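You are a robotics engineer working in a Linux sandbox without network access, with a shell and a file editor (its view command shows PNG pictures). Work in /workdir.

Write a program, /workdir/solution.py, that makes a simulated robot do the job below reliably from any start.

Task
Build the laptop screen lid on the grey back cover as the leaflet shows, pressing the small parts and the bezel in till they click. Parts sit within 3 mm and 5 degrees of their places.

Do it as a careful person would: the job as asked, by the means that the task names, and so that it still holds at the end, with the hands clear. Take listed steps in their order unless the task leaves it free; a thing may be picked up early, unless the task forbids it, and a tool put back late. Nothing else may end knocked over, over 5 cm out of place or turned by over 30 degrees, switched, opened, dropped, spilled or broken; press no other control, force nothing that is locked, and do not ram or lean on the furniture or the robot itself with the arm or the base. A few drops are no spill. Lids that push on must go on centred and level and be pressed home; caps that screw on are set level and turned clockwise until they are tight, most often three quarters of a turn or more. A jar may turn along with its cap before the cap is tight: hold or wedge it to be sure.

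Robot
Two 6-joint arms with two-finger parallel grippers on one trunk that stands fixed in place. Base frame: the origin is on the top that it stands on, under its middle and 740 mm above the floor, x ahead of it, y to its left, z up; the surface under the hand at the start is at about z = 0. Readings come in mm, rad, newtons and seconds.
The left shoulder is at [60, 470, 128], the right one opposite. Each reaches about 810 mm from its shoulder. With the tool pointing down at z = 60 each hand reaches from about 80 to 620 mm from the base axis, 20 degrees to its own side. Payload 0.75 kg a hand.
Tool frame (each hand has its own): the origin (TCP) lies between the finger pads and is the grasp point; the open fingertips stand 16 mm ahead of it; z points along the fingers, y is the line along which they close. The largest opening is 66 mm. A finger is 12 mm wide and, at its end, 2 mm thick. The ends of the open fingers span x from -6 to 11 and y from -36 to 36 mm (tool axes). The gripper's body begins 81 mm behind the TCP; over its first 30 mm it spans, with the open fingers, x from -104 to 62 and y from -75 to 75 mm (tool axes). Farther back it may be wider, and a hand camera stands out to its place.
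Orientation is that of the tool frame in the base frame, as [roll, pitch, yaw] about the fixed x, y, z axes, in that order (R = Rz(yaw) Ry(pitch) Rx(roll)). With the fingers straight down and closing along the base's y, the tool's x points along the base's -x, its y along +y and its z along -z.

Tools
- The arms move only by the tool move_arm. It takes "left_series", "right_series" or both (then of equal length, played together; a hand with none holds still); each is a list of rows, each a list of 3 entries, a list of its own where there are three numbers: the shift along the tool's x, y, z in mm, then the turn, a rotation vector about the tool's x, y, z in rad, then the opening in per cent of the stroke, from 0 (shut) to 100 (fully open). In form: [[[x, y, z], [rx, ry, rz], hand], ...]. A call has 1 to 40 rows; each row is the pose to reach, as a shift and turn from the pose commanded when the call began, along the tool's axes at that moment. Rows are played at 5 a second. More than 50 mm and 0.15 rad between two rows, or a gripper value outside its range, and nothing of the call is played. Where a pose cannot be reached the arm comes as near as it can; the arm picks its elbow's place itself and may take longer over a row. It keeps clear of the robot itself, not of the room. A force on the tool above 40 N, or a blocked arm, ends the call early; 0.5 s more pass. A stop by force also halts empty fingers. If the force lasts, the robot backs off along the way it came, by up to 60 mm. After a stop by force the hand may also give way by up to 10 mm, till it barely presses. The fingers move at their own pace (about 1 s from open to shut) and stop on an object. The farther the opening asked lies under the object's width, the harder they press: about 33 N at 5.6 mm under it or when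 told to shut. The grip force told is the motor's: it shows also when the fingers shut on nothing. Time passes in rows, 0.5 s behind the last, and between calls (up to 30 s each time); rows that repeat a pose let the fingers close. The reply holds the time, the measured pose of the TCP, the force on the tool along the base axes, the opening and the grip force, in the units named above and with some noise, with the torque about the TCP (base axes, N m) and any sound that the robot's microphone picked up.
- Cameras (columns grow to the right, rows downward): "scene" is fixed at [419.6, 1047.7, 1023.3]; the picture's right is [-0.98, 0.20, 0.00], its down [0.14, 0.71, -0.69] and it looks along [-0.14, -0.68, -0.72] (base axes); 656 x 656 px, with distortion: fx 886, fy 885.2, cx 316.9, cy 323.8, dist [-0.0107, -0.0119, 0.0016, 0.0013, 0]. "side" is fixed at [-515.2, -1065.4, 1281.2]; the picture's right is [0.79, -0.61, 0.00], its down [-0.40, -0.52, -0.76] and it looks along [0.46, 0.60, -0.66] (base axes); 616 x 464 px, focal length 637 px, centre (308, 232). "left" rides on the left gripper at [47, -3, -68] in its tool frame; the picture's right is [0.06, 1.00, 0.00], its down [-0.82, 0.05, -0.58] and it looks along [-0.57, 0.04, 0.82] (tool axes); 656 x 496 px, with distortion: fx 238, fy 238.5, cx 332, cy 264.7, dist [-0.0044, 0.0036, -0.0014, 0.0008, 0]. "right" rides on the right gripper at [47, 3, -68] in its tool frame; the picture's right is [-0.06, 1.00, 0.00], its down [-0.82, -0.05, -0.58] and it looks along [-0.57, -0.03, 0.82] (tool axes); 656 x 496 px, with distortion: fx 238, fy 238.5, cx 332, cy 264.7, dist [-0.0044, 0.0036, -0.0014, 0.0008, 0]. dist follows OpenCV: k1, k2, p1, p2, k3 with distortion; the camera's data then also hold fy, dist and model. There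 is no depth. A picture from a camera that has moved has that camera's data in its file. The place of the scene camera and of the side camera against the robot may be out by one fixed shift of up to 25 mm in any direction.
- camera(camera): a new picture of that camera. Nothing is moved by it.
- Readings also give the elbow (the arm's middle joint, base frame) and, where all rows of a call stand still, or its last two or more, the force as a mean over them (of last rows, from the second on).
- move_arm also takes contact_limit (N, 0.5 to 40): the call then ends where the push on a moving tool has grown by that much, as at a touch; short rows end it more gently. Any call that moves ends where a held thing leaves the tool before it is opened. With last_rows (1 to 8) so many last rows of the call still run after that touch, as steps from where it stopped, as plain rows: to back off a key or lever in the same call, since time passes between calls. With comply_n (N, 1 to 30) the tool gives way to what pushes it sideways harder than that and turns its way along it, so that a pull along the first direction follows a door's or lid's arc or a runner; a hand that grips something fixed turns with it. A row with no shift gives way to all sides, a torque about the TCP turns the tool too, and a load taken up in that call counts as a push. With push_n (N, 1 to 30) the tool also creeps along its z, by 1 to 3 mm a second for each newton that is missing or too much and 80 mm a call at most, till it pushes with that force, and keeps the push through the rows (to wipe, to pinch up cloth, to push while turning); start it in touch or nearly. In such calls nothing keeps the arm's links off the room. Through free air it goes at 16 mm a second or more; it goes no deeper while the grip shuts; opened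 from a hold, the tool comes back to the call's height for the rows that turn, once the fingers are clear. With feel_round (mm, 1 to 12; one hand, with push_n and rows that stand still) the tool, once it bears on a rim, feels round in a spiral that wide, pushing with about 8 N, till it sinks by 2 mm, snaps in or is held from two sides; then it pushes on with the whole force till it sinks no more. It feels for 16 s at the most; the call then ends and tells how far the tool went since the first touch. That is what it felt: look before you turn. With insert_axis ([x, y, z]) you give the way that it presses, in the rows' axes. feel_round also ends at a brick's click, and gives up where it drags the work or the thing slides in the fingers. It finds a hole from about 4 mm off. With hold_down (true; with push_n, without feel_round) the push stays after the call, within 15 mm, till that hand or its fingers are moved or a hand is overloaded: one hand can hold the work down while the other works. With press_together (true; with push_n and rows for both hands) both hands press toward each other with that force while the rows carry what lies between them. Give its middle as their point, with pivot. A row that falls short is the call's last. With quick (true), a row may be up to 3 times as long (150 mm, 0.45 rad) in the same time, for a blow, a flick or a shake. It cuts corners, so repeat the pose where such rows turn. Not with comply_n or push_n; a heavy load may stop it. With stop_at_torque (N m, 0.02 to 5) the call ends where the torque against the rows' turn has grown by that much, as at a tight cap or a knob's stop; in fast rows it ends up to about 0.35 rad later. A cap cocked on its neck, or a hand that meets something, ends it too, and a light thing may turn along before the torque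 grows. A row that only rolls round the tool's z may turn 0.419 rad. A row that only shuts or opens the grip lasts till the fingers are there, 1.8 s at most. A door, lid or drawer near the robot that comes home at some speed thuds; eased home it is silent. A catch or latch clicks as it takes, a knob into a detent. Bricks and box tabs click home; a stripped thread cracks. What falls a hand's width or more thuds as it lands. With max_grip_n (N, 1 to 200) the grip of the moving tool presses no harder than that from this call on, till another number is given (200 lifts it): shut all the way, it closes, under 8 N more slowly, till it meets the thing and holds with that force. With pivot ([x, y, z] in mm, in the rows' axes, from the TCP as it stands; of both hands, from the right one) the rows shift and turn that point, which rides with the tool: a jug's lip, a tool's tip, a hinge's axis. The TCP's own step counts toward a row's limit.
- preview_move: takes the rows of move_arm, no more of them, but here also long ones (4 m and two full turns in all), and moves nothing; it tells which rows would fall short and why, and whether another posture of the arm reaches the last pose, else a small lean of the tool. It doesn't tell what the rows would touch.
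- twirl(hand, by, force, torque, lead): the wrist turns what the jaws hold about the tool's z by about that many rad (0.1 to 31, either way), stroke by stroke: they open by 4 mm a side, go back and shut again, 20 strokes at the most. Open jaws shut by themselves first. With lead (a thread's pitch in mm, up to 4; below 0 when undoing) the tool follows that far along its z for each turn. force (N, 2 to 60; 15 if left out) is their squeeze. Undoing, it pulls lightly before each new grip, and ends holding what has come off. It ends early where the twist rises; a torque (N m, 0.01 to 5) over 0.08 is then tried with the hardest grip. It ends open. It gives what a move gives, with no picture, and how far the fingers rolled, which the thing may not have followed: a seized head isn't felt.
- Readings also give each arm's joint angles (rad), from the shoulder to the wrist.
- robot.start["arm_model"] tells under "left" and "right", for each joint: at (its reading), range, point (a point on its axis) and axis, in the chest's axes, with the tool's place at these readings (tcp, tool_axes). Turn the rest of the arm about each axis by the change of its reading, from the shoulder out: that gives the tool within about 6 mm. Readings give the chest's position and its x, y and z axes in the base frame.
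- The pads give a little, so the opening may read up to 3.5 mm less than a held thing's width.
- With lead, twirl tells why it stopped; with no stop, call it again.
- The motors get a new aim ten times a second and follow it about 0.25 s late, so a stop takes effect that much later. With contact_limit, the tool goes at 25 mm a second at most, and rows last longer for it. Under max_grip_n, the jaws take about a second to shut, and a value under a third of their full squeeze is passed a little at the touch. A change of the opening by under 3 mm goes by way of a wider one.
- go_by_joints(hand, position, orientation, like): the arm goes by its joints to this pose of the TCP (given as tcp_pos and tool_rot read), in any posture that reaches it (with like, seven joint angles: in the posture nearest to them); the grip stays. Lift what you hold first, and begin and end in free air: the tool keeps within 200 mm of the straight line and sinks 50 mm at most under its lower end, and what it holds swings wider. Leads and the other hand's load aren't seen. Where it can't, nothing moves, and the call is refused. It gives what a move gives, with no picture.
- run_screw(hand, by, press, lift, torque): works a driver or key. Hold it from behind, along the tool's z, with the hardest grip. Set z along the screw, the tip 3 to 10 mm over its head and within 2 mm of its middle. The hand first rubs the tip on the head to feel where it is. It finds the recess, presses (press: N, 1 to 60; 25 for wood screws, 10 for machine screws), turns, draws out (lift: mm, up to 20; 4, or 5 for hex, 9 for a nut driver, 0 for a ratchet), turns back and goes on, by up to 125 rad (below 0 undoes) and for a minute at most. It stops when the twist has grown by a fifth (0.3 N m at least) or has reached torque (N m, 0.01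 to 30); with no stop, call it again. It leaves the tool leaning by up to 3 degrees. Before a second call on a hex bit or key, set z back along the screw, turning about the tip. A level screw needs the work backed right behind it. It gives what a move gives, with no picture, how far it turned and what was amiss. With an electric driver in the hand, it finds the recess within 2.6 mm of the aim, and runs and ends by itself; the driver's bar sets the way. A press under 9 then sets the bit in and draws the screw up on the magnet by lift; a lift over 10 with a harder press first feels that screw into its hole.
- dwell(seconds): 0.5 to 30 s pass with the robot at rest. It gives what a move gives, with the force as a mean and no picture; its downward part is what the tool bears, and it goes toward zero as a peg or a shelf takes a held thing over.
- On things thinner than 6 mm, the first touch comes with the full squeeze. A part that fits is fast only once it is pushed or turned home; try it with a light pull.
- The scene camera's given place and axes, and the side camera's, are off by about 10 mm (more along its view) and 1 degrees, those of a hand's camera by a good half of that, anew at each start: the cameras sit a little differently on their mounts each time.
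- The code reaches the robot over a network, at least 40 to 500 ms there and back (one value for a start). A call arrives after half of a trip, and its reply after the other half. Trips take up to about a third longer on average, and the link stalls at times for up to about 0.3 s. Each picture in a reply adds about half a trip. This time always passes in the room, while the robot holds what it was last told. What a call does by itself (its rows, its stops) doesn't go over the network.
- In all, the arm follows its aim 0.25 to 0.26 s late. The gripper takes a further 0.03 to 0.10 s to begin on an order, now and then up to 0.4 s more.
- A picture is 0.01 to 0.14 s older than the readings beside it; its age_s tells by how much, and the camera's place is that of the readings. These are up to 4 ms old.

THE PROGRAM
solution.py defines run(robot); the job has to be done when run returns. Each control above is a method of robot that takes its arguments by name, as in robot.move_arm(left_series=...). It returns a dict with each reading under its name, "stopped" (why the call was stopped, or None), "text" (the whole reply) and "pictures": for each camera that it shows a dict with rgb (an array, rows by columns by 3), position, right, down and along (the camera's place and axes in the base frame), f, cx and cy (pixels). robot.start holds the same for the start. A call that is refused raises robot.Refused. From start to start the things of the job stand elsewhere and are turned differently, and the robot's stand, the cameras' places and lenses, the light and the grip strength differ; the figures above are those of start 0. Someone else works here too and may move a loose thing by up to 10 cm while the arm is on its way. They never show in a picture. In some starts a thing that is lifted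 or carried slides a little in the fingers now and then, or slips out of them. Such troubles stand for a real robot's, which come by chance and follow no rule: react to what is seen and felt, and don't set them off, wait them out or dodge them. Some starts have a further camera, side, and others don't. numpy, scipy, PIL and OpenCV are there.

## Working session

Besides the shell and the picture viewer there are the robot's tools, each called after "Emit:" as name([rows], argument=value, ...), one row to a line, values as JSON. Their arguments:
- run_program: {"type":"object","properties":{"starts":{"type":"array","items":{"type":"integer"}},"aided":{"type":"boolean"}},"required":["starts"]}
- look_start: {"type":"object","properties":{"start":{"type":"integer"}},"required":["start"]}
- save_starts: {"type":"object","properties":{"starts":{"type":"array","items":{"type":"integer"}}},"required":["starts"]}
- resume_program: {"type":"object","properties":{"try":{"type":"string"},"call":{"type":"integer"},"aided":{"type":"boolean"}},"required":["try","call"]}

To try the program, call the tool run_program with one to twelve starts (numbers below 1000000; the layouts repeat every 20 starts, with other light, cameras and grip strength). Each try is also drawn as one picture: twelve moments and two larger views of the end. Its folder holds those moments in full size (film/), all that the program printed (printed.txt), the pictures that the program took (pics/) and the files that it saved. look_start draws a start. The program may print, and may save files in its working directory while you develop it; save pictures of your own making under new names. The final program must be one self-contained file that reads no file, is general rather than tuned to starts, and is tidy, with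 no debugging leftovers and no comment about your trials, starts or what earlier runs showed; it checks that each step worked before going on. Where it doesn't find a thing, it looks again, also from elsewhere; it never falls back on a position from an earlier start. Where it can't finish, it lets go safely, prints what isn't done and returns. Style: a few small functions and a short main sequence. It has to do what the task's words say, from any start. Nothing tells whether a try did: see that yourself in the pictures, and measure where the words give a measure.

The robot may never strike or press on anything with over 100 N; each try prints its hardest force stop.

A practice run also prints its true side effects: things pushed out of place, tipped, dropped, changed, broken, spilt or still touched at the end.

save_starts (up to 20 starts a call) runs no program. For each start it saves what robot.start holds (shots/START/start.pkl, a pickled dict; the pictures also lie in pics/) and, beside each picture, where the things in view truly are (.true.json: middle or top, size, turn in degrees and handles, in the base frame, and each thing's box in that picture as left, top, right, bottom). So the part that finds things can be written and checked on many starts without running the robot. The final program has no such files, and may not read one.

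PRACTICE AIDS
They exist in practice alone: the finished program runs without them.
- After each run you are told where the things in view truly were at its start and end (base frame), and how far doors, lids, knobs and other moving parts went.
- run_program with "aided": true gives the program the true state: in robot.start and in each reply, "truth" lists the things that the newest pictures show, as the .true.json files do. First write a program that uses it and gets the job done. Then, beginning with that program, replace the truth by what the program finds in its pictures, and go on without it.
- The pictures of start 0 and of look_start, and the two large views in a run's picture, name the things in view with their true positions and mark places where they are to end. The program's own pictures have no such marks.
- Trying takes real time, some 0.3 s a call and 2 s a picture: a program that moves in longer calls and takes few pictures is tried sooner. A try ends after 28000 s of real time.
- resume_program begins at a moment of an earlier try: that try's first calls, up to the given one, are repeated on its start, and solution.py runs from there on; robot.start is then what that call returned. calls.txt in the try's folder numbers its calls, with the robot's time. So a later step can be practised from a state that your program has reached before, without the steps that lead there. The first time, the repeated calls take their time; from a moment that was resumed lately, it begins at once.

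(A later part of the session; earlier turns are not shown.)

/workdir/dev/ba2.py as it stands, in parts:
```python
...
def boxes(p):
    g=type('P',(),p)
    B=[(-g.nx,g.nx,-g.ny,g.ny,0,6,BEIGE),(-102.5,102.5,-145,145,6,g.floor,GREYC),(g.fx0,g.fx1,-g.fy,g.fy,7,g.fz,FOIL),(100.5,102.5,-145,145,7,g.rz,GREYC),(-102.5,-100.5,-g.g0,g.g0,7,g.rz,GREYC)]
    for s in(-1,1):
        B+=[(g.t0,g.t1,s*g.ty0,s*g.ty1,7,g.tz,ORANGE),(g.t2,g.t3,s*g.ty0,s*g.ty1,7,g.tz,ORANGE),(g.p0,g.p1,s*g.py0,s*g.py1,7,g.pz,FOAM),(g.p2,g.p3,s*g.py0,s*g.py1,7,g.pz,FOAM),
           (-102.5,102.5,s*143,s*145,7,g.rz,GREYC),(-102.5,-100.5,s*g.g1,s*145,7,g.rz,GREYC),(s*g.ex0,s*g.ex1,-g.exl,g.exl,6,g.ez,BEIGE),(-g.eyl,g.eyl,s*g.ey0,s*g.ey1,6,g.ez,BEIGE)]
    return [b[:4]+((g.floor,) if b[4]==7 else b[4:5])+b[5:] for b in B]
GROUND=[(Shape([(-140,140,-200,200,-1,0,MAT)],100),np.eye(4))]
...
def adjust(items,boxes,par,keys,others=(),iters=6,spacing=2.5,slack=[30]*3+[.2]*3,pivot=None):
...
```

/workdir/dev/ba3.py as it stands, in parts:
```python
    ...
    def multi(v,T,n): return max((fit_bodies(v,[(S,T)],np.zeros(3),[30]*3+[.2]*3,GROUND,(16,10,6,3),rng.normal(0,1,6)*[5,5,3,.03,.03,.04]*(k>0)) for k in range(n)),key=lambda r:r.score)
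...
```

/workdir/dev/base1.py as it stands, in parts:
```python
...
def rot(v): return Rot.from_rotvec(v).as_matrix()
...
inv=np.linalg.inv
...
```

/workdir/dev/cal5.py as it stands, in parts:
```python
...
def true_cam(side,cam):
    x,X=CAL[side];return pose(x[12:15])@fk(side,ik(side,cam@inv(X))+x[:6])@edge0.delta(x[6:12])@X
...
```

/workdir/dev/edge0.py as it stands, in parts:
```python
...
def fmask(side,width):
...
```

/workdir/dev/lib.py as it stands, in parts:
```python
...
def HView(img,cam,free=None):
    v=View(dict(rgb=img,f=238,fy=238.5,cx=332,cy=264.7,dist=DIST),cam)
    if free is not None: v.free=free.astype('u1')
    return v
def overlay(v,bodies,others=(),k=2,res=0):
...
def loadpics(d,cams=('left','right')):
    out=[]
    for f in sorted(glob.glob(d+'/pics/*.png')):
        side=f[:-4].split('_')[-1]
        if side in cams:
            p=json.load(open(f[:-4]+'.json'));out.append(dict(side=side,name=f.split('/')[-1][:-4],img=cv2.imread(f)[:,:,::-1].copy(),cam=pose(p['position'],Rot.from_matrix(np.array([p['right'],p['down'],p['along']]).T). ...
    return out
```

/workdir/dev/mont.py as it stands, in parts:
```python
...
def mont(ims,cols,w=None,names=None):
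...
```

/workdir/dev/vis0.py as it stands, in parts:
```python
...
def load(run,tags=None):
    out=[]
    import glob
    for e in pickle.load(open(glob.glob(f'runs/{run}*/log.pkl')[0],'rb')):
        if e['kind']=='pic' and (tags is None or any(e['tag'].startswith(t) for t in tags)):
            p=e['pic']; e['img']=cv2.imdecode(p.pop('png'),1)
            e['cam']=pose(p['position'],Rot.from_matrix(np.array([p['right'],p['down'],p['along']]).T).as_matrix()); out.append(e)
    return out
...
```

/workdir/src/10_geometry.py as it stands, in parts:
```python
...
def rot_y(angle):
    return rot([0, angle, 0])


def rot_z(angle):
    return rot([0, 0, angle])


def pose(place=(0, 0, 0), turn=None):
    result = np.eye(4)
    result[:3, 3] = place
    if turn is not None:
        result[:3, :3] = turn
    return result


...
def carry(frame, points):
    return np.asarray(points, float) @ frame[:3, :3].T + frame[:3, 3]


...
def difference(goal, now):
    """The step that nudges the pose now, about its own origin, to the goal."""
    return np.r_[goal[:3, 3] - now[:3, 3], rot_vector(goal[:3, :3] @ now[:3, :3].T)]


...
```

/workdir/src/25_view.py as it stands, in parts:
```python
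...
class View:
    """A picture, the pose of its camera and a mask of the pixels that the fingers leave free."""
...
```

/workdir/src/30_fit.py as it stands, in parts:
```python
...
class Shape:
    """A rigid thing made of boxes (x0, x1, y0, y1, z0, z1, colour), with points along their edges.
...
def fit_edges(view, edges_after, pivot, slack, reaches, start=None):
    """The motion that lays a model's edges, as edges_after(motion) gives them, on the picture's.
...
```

View /workdir/view/a.png

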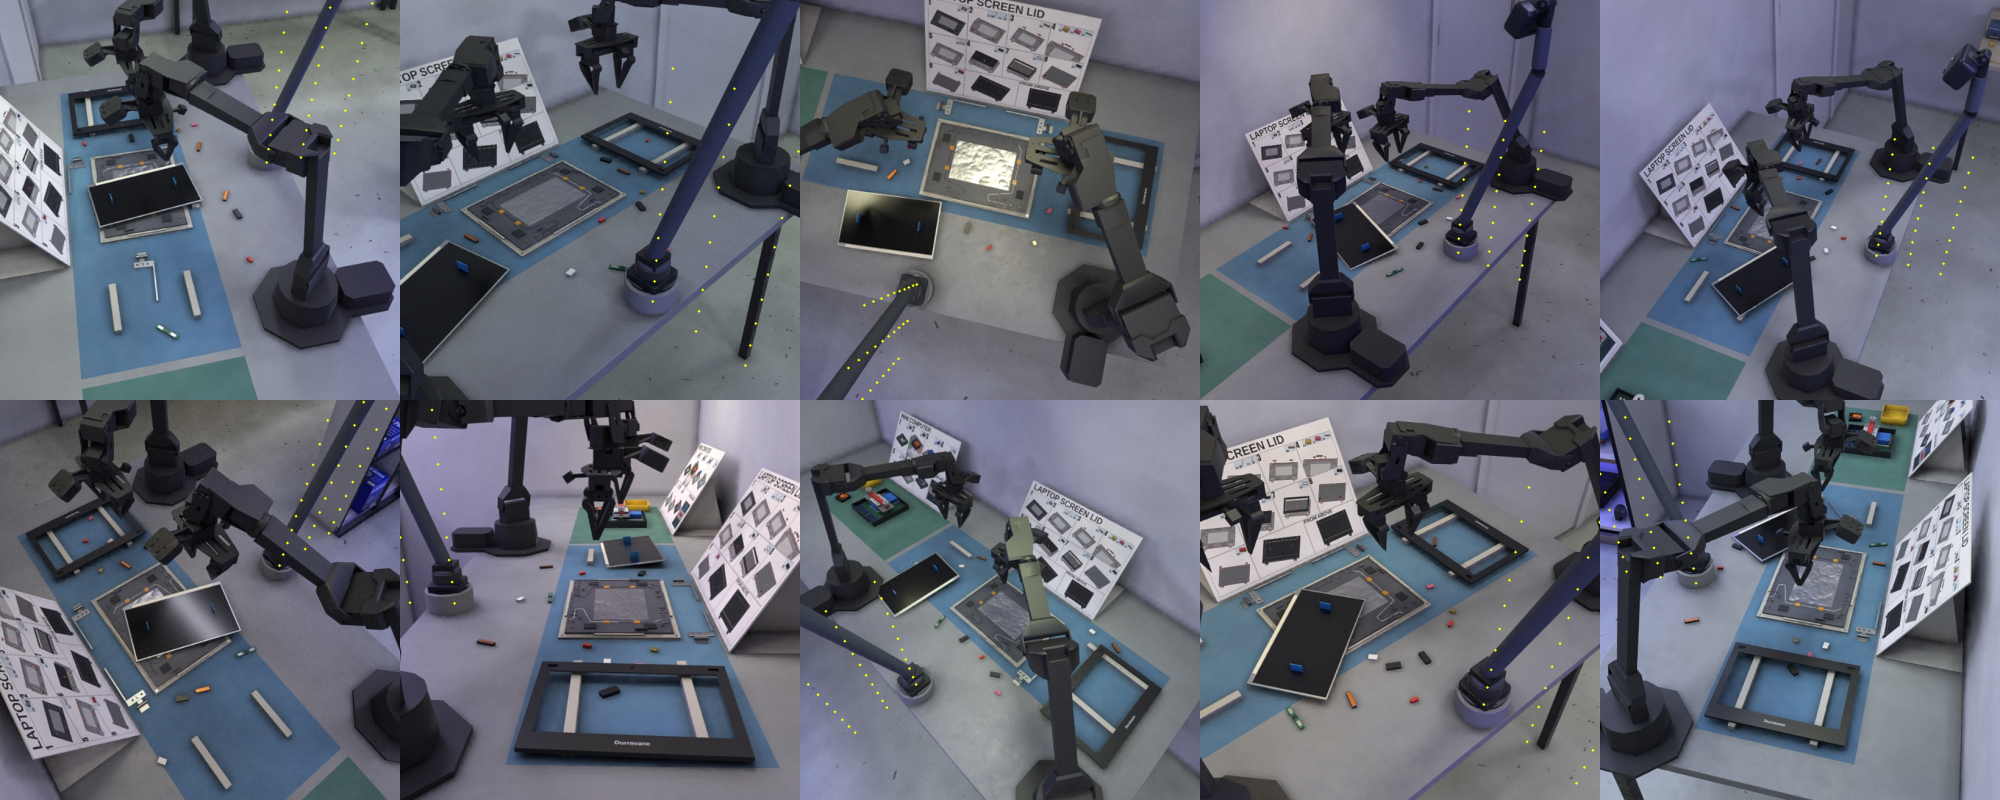

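```bash
cd /workdir
python3 - <<'EOF'
import pickle
for s in(0,7,13):
    d=pickle.load(open(f'shots/{s}/start.pkl','rb'));print(d['chest position'],d['arm_model']['left'] if s<8 else '',{k:v for k,v in d['pictures']['left'].items() if k!='rgb'})
EOF
cat > dev/t.py <<'EOF'
from cal5 import *
import ba3
from ba2 import adjust,GROUND
E=pickle.load(open('dev/ba5c.pkl','rb'));items=[[HView(e['img'],e['true'],edge0.fmask(e['side'],66)),np.eye(4)] for e in E[:62] if e['q']>.5 and e['true'][2,3]<190];del E
S=Shape(ba3.boxes(ba3.par),2.5)
for p in loadpics('runs/008_start5',('right',))[-8:]+load('009',['hinge']):
    v=HView(p['img'],pose([-313,50,0])@true_cam(p['side'],p['cam']),edge0.fmask(p['side'],66));r=multi(v,S,np.eye(4),6,GROUND,[2,2,2,.012,.012,.012]);items.append([v,r.motion])
print(len(items))
adjust(items,ba3.boxes,ba3.par,[k for k in ba3.par if k!='floor'],GROUND,8,2,[2,2,2,.012,.012,.012])
pickle.dump([(v.rgb,inv(T)@v.camera,v.free) for v,T in items],open('dev/cov.pkl','wb'))
S=Shape(ba3.boxes(ba3.par),1.5)
wr('a',mont([(255*(overlay(v,[(S,T)],[(GROUND[0][0],T)],k=4)[b[0]*4:b[0]*4+640,b[1]*4:b[1]*4+1000]/255.)**.7).astype('u1') for (v,T),b in((items[-3],(0,0)),(items[-2],(60,60)),(items[-8],(150,270)),(items[-14],(60,250)))],2))
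EOF
python3 dev/t.py
```

```text
[0.1, 0.0, 127.8] {'at': [0.87668, 0.12968, 0.0, 1.32697, 0.00052, 1.70658, 0.87109], 'range': [[-3.05433, 3.05433], [-1.81514, 1.22173], [0.0, 0.0], [0.03491, 3.10669], [-3.05433, 3.05433], [-1.8326, 2.19911], [-3.05433, 3.05433]], 'point': [[60.0, 470.0, -48.0], [60.0, 470.0, 0.0], [60.0, 470.0, 0.0], [122.6, 394.8, 289.8], [249.7, 242.1, 312.6], [313.3, 165.7, 324.0], [311.8, 167.4, 219.3]], 'axis': [[0.0, 0.0, -1.0], [0.7686, 0.6397, 0.0], [0.0, 0.0, 0.0], [0.7686, 0.6397, 0.0], [-0.6356, 0.7636, -0.1139], [0.7686, 0.6397, -0.0004], [0.0142, -0.0163, 0.9998]], 'slides': [False, False, False, False, False, False, False], 'tcp': [310.5, 169.0, 124.3], 'tool_axes': [[-0.9999, 0.0048, 0.0135], [0.005, 0.9999, 0.0163], [-0.0134, 0.0163, -0.9998]]} {'position': array([264.7, 165.8, 321.8]), 'right': array([-0.0548,  0.9984,  0.0176]), 'down': array([0.8246, 0.0353, 0.5646]), 'along': array([ 0.5629,  0.0455, -0.8252]), 'f': 238.0, 'cx': 332.0, 'cy': 264.7, 'fy': 238.5, 'dist': array([-0.0044,  0.0036, -0.0014,  0.0008,  0.    ]), 'model': 'radial', 'age_s': 0.053}
[0.1, 0.1, 128.0] {'at': [1.09764, 0.66602, 0.0, 0.46251, 0.00087, 2.03662, 1.08943], 'range': [[-3.05433, 3.05433], [-1.81514, 1.22173], [0.0, 0.0], [0.03491, 3.10669], [-3.05433, 3.05433], [-1.8326, 2.19911], [-3.05433, 3.05433]], 'point': [[60.0, 470.0, -48.0], [60.0, 470.0, 0.0], [60.0, 470.0, 0.0], [165.8, 263.3, 199.1], [248.2, 102.4, 284.7], [289.4, 22.0, 327.5], [288.2, 24.1, 222.8]], 'axis': [[0.0, 0.0, -1.0], [0.8901, 0.4557, 0.0], [0.0, 0.0, 0.0], [0.8901, 0.4557, 0.0], [-0.4119, 0.8045, -0.428], [0.8903, 0.4554, -0.0007], [0.0114, -0.0206, 0.9997]], 'slides': [False, False, False, False, False, False, False], 'tcp': [287.2, 26.1, 127.8], 'tool_axes': [[-0.9999, 0.0077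, 0.0107], [0.0079, 0.9998, 0.0205], [-0.0106, 0.0206, -0.9997]]} {'position': array([240.3,  22.7, 325.1]), 'right': array([-0.0512,  0.9985,  0.0194]), 'down': array([0.8235, 0.0312, 0.5664]), 'along': array([ 0.5649,  0.0449, -0.8239]), 'f': 238.0, 'cx': 332.0, 'cy': 264.7, 'fy': 238.5, 'dist': array([-0.0044,  0.0036, -0.0014,  0.0008,  0.    ]), 'model': 'radial', 'age_s': 0.036}
[0.1, -0.1, 128.0]  {'position': array([302.1,  46.6, 278.3]), 'right': array([-0.0531,  0.9984,  0.02  ]), 'down': array([0.8247, 0.0326, 0.5647]), 'along': array([ 0.5631,  0.0466, -0.8251]), 'f': 238.0, 'cx': 332.0, 'cy': 264.7, 'fy': 238.5, 'dist': array([-0.0044,  0.0036, -0.0014,  0.0008,  0.    ]), 'model': 'radial', 'age_s': 0.092}
57
0.724323454138367 {'nx': 113.24, 'ny': 155.74, 'nz': 4.64, 'fz': 8.2, 'tz': 9.26, 'ty0': 91.1, 'ty1': 101.92, 'p0': -67.32, 'p1': -42.55, 'p2': 47.72, 'p3': 72.61, 'py0': 107.62, 'py1': 128.39, 'pz': 9.25, 'rz': 9.91, 'rw': 3.04, 'ex0': 104.68, 'ex1': 109.47, 'exl': 65.26, 'ey0': 147.15, 'ey1': 151.85, 'eyl': 46.38, 'ez': 8.47, 'g0': 103.99, 'g1': 119.88, 'floor': 8.0, 'sx': 91.17, 'sh': 9.68, 'gap': 1.65, 'wall': 0.13, 'ay': 85.33, 'my': 46.22, 'cx': -88.58, 'cy': 55.0, 'r0': 82.4, 'r1': 84.76, 'r2': 104.88, 'r3': 119.08, 'r4': -76.38, 'r5': -76.93, 'r6': 70.75, 'r7': 85.1, 'r8': 134.15, 'r9': 136.96, 'r10': 29.85, 'r11': 54.09, 'rh': 13.15, 'pinx': -88.65, 'pin0': 100.33, 'pin1': 124.27, 'pinr': 1.21, 'pinh': 14.0}
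```

View /workdir/view/a.png

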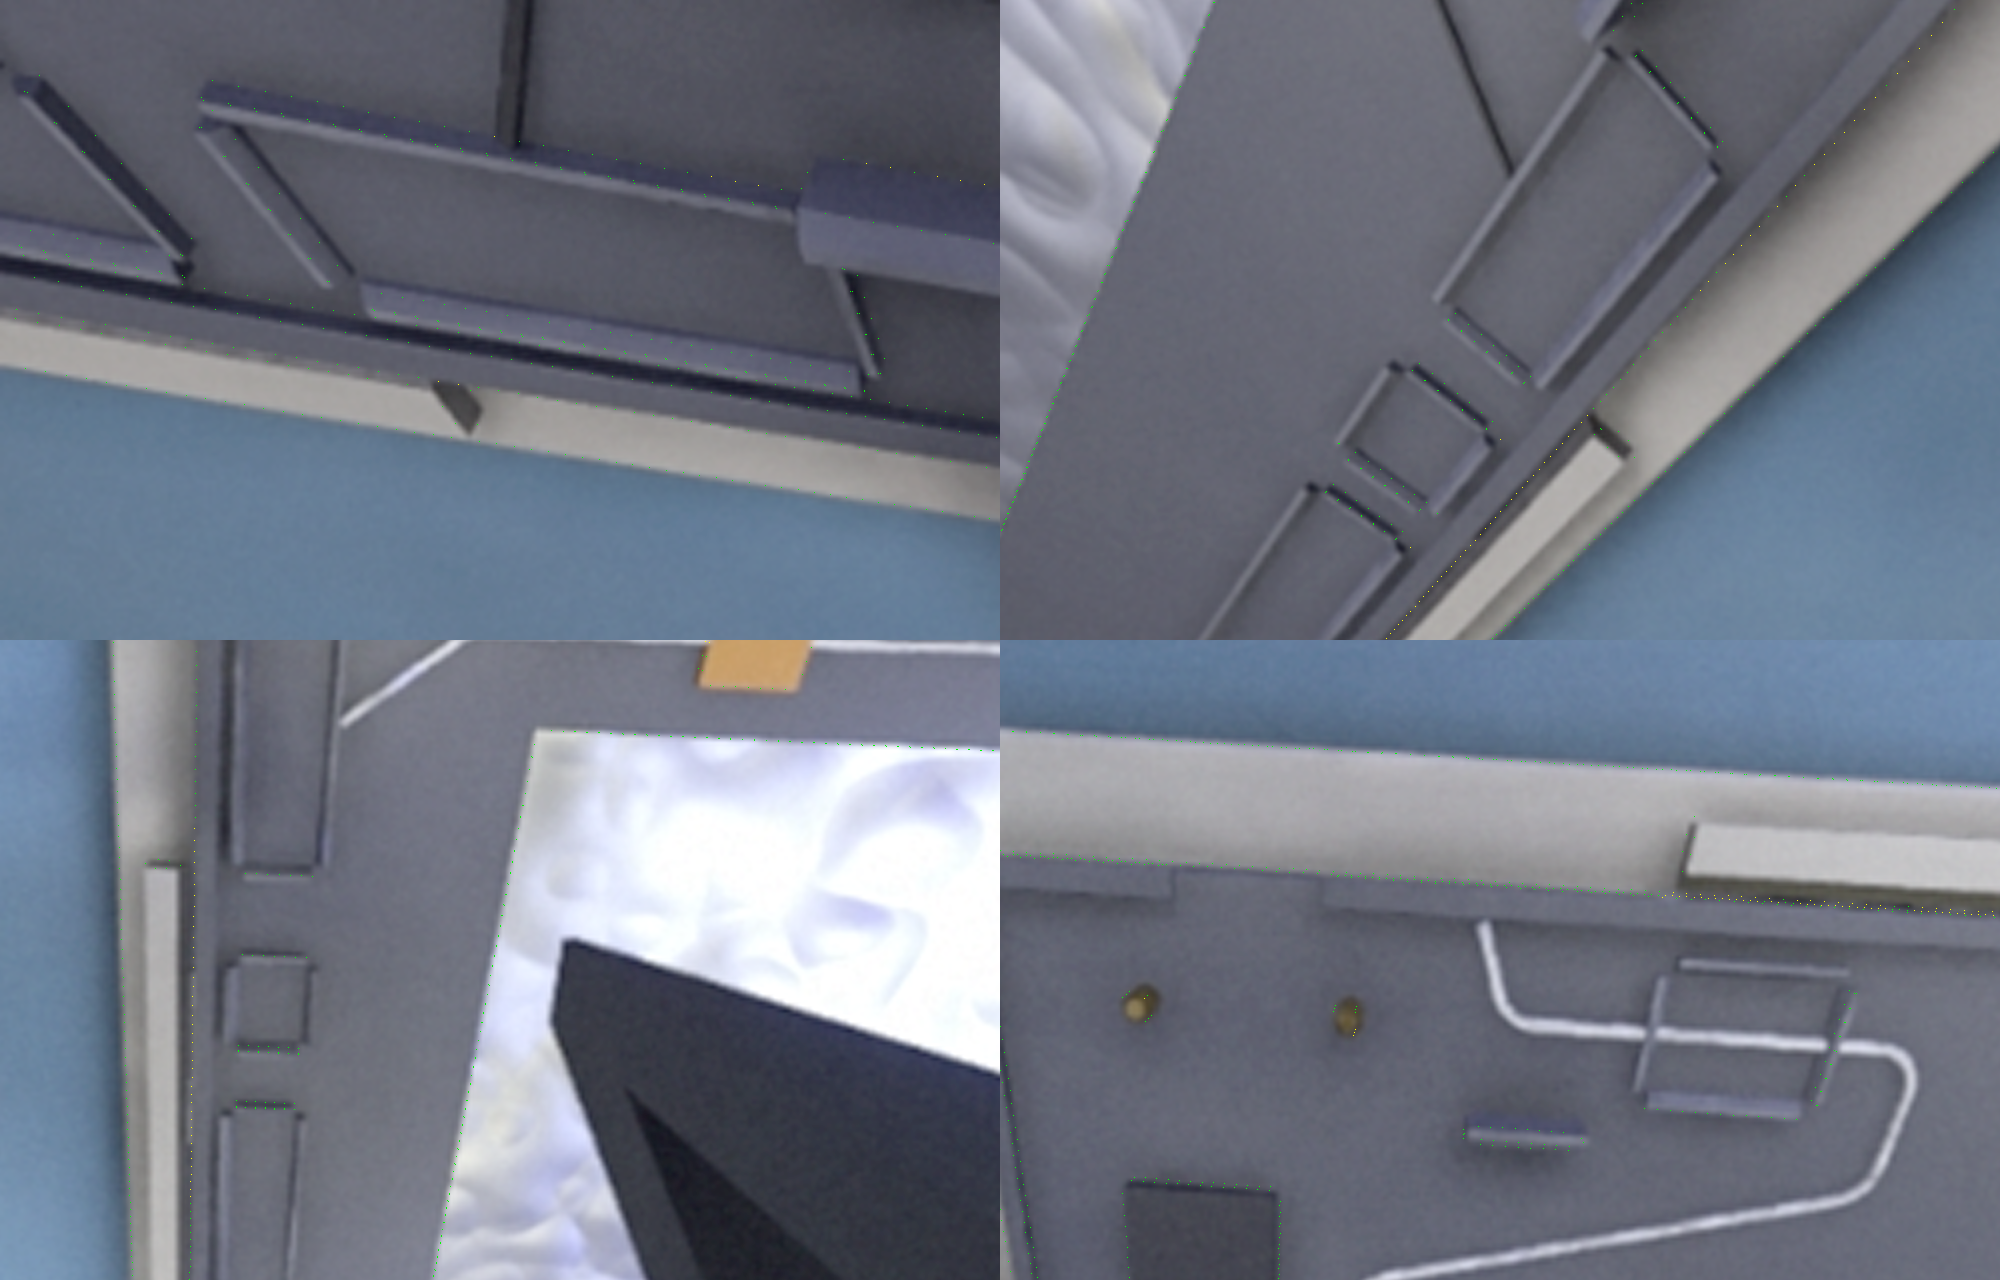

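```bash
cd /workdir
cat > src/20_things.py <<'EOF'
# ---------------------------------------------------------------- the things of the job

BEIGE, GREY, FOIL, FOAM, MAT = (180, 175, 170), (80, 80, 92), (170, 170, 175), (45, 45, 50), (75, 110, 145)
BLACK, GLASS, SILVER, CREAM = (35, 35, 38), (20, 20, 24), (160, 160, 165), (190, 185, 170)
COPPER, GOLD, RED, PINK = (205, 125, 60), (170, 135, 50), (175, 45, 45), (205, 85, 125)
GREEN, BLUE, WHITE = (35, 95, 65), (30, 80, 150), (205, 205, 210)
STEEL = (-2, -2, -2)  # mirrors its surroundings, so it may show in any colour
FLOOR = 9.  # the inside of the cover, above the table
BOTH = (1, -1)

# length, width, height and the seats (x, y, z) on the cover
SMALL_PARTS = {
    'aerial': (36, 9, 6, [(91.2, 85.3, FLOOR), (91.2, -85.3, FLOOR)]),
    'microphone': (16, 9, 6, [(91.2, 46.1, FLOOR)]),
    'webcam': (54, 9, 6, [(91.2, 0, FLOOR)]),
    'catch': (12, 9, 6, [(91.2, -46.1, FLOOR)]),
    'clip': (18, 12, 7, [(-88.6, 55, FLOOR), (-88.6, -55, FLOOR)]),
    'cap': (30, 13, 8, [(-109, 112.2, FLOOR + 2.5), (-109, -112.2, FLOOR + 2.5)]),
    'bumper': (16, 7, 8, [(90, 126, FLOOR + 3), (90, -126, FLOOR + 3)]),
}


def nest_shape():
    boxes = [(-113.2, 113.2, -155.7, 155.7, .7, 5.7, BEIGE)]
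    for s in BOTH:
        boxes += [(s * 104.7, s * 109.5, -65.2, 65.2, 5.7, 9.5, BEIGE),
                  (-46.3, 46.3, s * 147.2, s * 151.9, 5.7, 9.5, BEIGE)]
    return Shape(boxes, 4)


def cover_shape():
    def raised(x0, x1, y0, y1, height, colour=GREY):
        return x0, x1, y0, y1, FLOOR, FLOOR + height, colour
    boxes = [(-102.5, 102.5, -145, 145, 5.7, FLOOR, GREY), raised(-50, 60, -85, 85, .2, FOIL),
             raised(99.5, 102.5, -145, 145, 2), raised(-102.5, -99.5, -104, 104, 2)]
    for s in BOTH:
        boxes += [raised(x, x + 12, s * 91, s * 102, 1.2, COPPER) for x in (-30, 30)]
        boxes += [raised(x, x + 24.8, s * 107.6, s * 128.4, 1.2, FOAM) for x in (-67.3, 47.7)]
        boxes += [raised(-89.9, -87.3, s * y - 1.3, s * y + 1.3, 5, GOLD) for y in (100.2, 124.2)]
        boxes += [raised(-102.5, 102.5, s * 142, s * 145, 2), raised(-102.5, -99.5, s * 120, s * 145, 2),
                  raised(82.8, 84.8, s * 105, s * 119, 5.2), raised(-76.4, -77.8, s * 71, s * 85, 5.2),
                  raised(30, 54, s * 134.6, s * 137, 5.2)]
    for length, width, _, seats in SMALL_PARTS.values():
        a, b = width / 2 + 1.35, length / 2 + 1.35
        for (x, y, z), s in itertools.product(seats, BOTH):
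            if z == FLOOR:
                boxes += [raised(x + s * a, x + s * (a + .7), y - b + 1, y + b - 1, 1.9),
                          raised(x - a + 1, x + a - 1, y + s * b, y + s * (b + .7), 1.9)]
    return Shape(boxes, 3)


def hinge_shape(s):
    """The left (s = 1) or right hinge, with its origin between the two holes."""
    return Shape([(-7.9, 7.9, -s * 19.8, s * 27.8, 0, 1.7, STEEL), (-18, -7.9, -6, 6, 0, 1, STEEL),
                  (-36, -23, -11, 11, 0, .8, STEEL), (7.9, 105.5, s * 24, s * 27.8, 0, 5.2, STEEL)], 1.5,
                 rounded=[(-25, -16, -13, 13, .5, 8.5, STEEL)], rings=[(0, 12, 1.7, 2.4), (0, -12, 1.7, 2.4)])


def panel_shape():
    return Shape([(-79, 79, -134, 134, 0, 2.9, SILVER), (-69.3, 76.3, -131, 131, 2.9, 3, GLASS),
                  (-79, -69.3, -110.5, 110.5, 2.9, 3, CREAM)]
                 + [(-9, 15, s * 84.5, s * 86.1, 3, 22, BLUE) for s in BOTH], 2.5)


def bezel_shape():
    boxes = [(-102.5, -69.8, -145, 145, 8.4, 9, BLACK), (75.8, 102.5, -117.7, 117.7, 8.4, 9, BLACK)]
    for s in BOTH:
        boxes += [(-69.8, 75.8, s * 128.8, s * 145, 8.4, 9, BLACK), (75.8, 102.5, s * 134.3, s * 145, 8.4, 9, BLACK),
                  (75.8, 86.1, s * 117.7, s * 134.3, 8.4, 9, BLACK), (93.8, 102.5, s * 117.7, s * 134.3, 8.4, 9, BLACK),
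                  (s * 101, s * 102.5, -145, 145, 2.8, 8.4, BLACK), (-102.5, 102.5, s * 143.5, s * 145, 2.8, 8.4, BLACK)]
    return Shape(boxes, 2.5)


def small_shape(kind, colour, top=None):
    length, width, height, _ = SMALL_PARTS[kind]
    a, b = width / 2, length / 2
    boxes = [(-a, a, -b, b, 0, height, colour)]
    return Shape(boxes + ([(1 - a, a - 1, 1 - b, b - 1, height, height + .05, top)] if top else []))


SHAPES = {
    'nest': nest_shape(), 'cover': cover_shape(), 'left hinge': hinge_shape(1), 'right hinge': hinge_shape(-1),
    'panel': panel_shape(), 'bezel': bezel_shape(), 'aerial': small_shape('aerial', BLACK, COPPER),
    'microphone': small_shape('microphone', PINK), 'webcam': small_shape('webcam', GREEN),
    'catch': small_shape('catch', GOLD), 'clip': small_shape('clip', WHITE), 'cap': small_shape('cap', BLACK),
    'bumper': small_shape('bumper', RED), 'table': Shape([(-80, 800, -800, 1000, -20, 0, STEEL)], 500),
}
EOF
git mv 2>/dev/null; mv src/20_things.py src/35_things.py
cat > src/40_kinematics.py <<'EOF'
# ---------------------------------------------------------------- the arm's build and its calibration

SIDES = {'left': 1, 'right': -1}
UPPER_ARM, ELBOW_OFFSET, FOREARM, HAND = np.hypot(59.55, 300), np.arctan2(59.55, 300), 300., 199.75
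LOWEST = np.array([-2.9, -1.7, .47, -1.5, .25, -2.97])
HIGHEST = np.array([2.9, 1.17, 2.95, 1.5, 2.14, 2.97])
# The tips' frame in the tool's: between the fingertips, z up the fingers, the camera on the side of -x.
TIPS = pose((2, 0, 16), np.diag([-1., 1., -1.]))
# Straight edges in a finger's outline, and convex pieces that cover it (tool frame, y from its pad).
FINGER_EDGES = np.array([[(15.9, 21.5, -29.4), (7.1, .9, 16.5)], [(7.1, -.2, 16.5), (-3.05, -.2, 16.4)],
                         [(-3.05, -.2, 16.4), (-27.4, 6.5, -49.8)], [(8.7, 5.9, -43.5), (6.75, 4.95, -33.5)],
                         [(16.8, 6.7, -51.4), (11.2, 6.1, -45.5)], [(16.5, 7.15, -54.8), (9.9, 7.15, -54.85)]])
FINGER_PIECES = [
    [(7.6, -.4, 16.7), (7.6, 1.4, 16.7), (-3.6, -.4, 16.7), (19.5, 28, -44), (19, 5, -44), (-30, 6, -56), (-30, 28, -56)],
    [(x, y, z) for y in (6, 22.5) for x, z in ((18, -39), (25, -48), (27.5, -53), (26, -59), (20, -62), (-25, -62))],
    [(x, y, z) for y in (5, 22.5) for x in (21, -25) for z in (-58, -72)]]


def joint_frames(shoulder, joints):
    """The axes of the six joints, a point on each, and the pose of the tool."""
    waist = rot_z(joints[0])
    forearm = waist @ rot_y(joints[1] + joints[2])
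    wrist = forearm @ rot_z(joints[3])
    hand = wrist @ rot_y(joints[4]) @ rot_z(joints[5])
    elbow_at = shoulder + UPPER_ARM * (waist @ rot_y(joints[1] + ELBOW_OFFSET))[:, 2]
    wrist_at = elbow_at + FOREARM * forearm[:, 2]
    axes = np.array([UP, waist[:, 1], waist[:, 1], forearm[:, 2], wrist[:, 1], hand[:, 2]])
    return axes, np.array([shoulder, shoulder, elbow_at] + [wrist_at] * 3), pose(wrist_at + HAND * hand[:, 2], hand)


def tool_pose(shoulder, joints):
    return joint_frames(shoulder, joints)[2]


def joint_angles(shoulder, tool):
    """The joint angles for a pose of the tool; beyond its reach the arm is stretched toward it."""
    wrist = tool[:3, 3] - HAND * tool[:3, 2] - shoulder
    far = np.clip(norm(wrist), 10, UPPER_ARM + FOREARM - .01)
    waist, slope = np.arctan2(wrist[1], wrist[0]), np.arctan2(np.hypot(*wrist[:2]), wrist[2])
    upper = slope - np.arccos((UPPER_ARM ** 2 + far ** 2 - FOREARM ** 2) / (2 * UPPER_ARM * far)) - ELBOW_OFFSET
    fore = slope + np.arccos((FOREARM ** 2 + far ** 2 - UPPER_ARM ** 2) / (2 * FOREARM * far))
    hand = rot_y(-fore) @ rot_z(-waist) @ tool[:3, :3]
    return np.array([waist, upper, fore - upper, np.arctan2(hand[1, 2], hand[0, 2]),
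                     np.arccos(np.clip(hand[2, 2], -1, 1)), np.arctan2(hand[2, 1], -hand[2, 0])])


def joint_effects(shoulder, joints, point):
    """How a point that rides on the hand shifts, and the hand turns, with each joint (6 x 6)."""
    axes, places, _ = joint_frames(shoulder, joints)
    return np.vstack([np.cross(axes, point - places).T, axes.T])


def finger_edges(opening, motion):
    ends = np.vstack([(FINGER_EDGES + [0, opening / 2, 0]) * [1, s, 1] for s in BOTH])
    spans = ends[:, 1] - ends[:, 0]
    points = (ends[:, :1] + np.linspace(.1, .9, 16)[:, None] * spans[:, None]).reshape(-1, 3)
    return Edges(carry(motion, points), np.repeat(spans / 20, 16, 0) @ motion[:3, :3].T, np.zeros(points.shape),
                 np.ones(len(points)), np.repeat(np.arange(len(ends)), 16))


def find_mount(pictures, told, opening):
    """The camera's pose in the tips' frame, from the fingers' outline in the mean of some pictures."""
    view = View({**pictures[0], 'rgb': np.mean([p['rgb'] for p in pictures], 0)}, told)
    slack = np.array([5, 5, 5, .012, .012, .012])
    fits = [fit_edges(view, lambda motion: finger_edges(opening, motion), told[:3, 3], slack, (30, 15, 8, 4),
                      shift + (0, 0, 0)) for shift in itertools.product((-5, 0, 5), repeat=3)]
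    return inv(max(fits, key=lambda fit: fit.score).motion @ TIPS) @ told


class Calibration:
    """Where the fingertips truly are at given readings: the joints, the base and the hand are each a little off."""

    LIKELY = np.array([.025, .012, .015, .05, .05, .05, 15, 15, 4, 2, 2, 1.5, .012, .012, .012])

    def __init__(self, shoulder):
        self.shoulder, self.errors, self.samples = shoulder, np.zeros(15), []

    def hand(self):
        return TIPS @ pose(self.errors[9:12], rot(self.errors[12:]))

    def tips(self, joints):
        return tool_pose(self.shoulder + self.errors[6:9], joints + self.errors[:6]) @ self.hand()

    def joints(self, tips):
        return joint_angles(self.shoulder + self.errors[6:9], tips @ inv(self.hand())) - self.errors[:6]

    def effects(self, joints, point):
        return joint_effects(self.shoulder + self.errors[6:9], joints + self.errors[:6], point)

    def learn(self, joints, tips, spread):
        """Takes in a pose of the tips, seen with that covariance, and fits the errors anew."""
        play = self.effects(joints, tips[:3, 3]) * [.003, .001, .0015, .005, .004, .003]
        spread = spread + play @ play.T + np.diag(np.square([.4, .4, .4, .002, .002, .002]))
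        self.samples = [s for s in self.samples if norm(s[0] - joints) > .1] + [(joints, tips, inv(spread))]
        for _ in range(4 if len(self.samples) < 12 else 1):
            information, pull = np.diag(self.LIKELY ** -2), -self.errors * self.LIKELY ** -2
            for angles, seen, weight in self.samples:
                model = self.tips(angles)
                miss = difference(seen, model)
                slopes = np.hstack([self.effects(angles, model[:3, 3]), np.eye(6, 3), np.kron(np.eye(2), model[:3, :3])])
                weighted = slopes.T @ weight / np.sqrt(1 + miss @ weight @ miss / 12)
                information, pull = information + weighted @ slopes, pull + weighted @ miss
            self.errors = self.errors + np.linalg.solve(information, pull)
EOF
```

```text
(no output)
```

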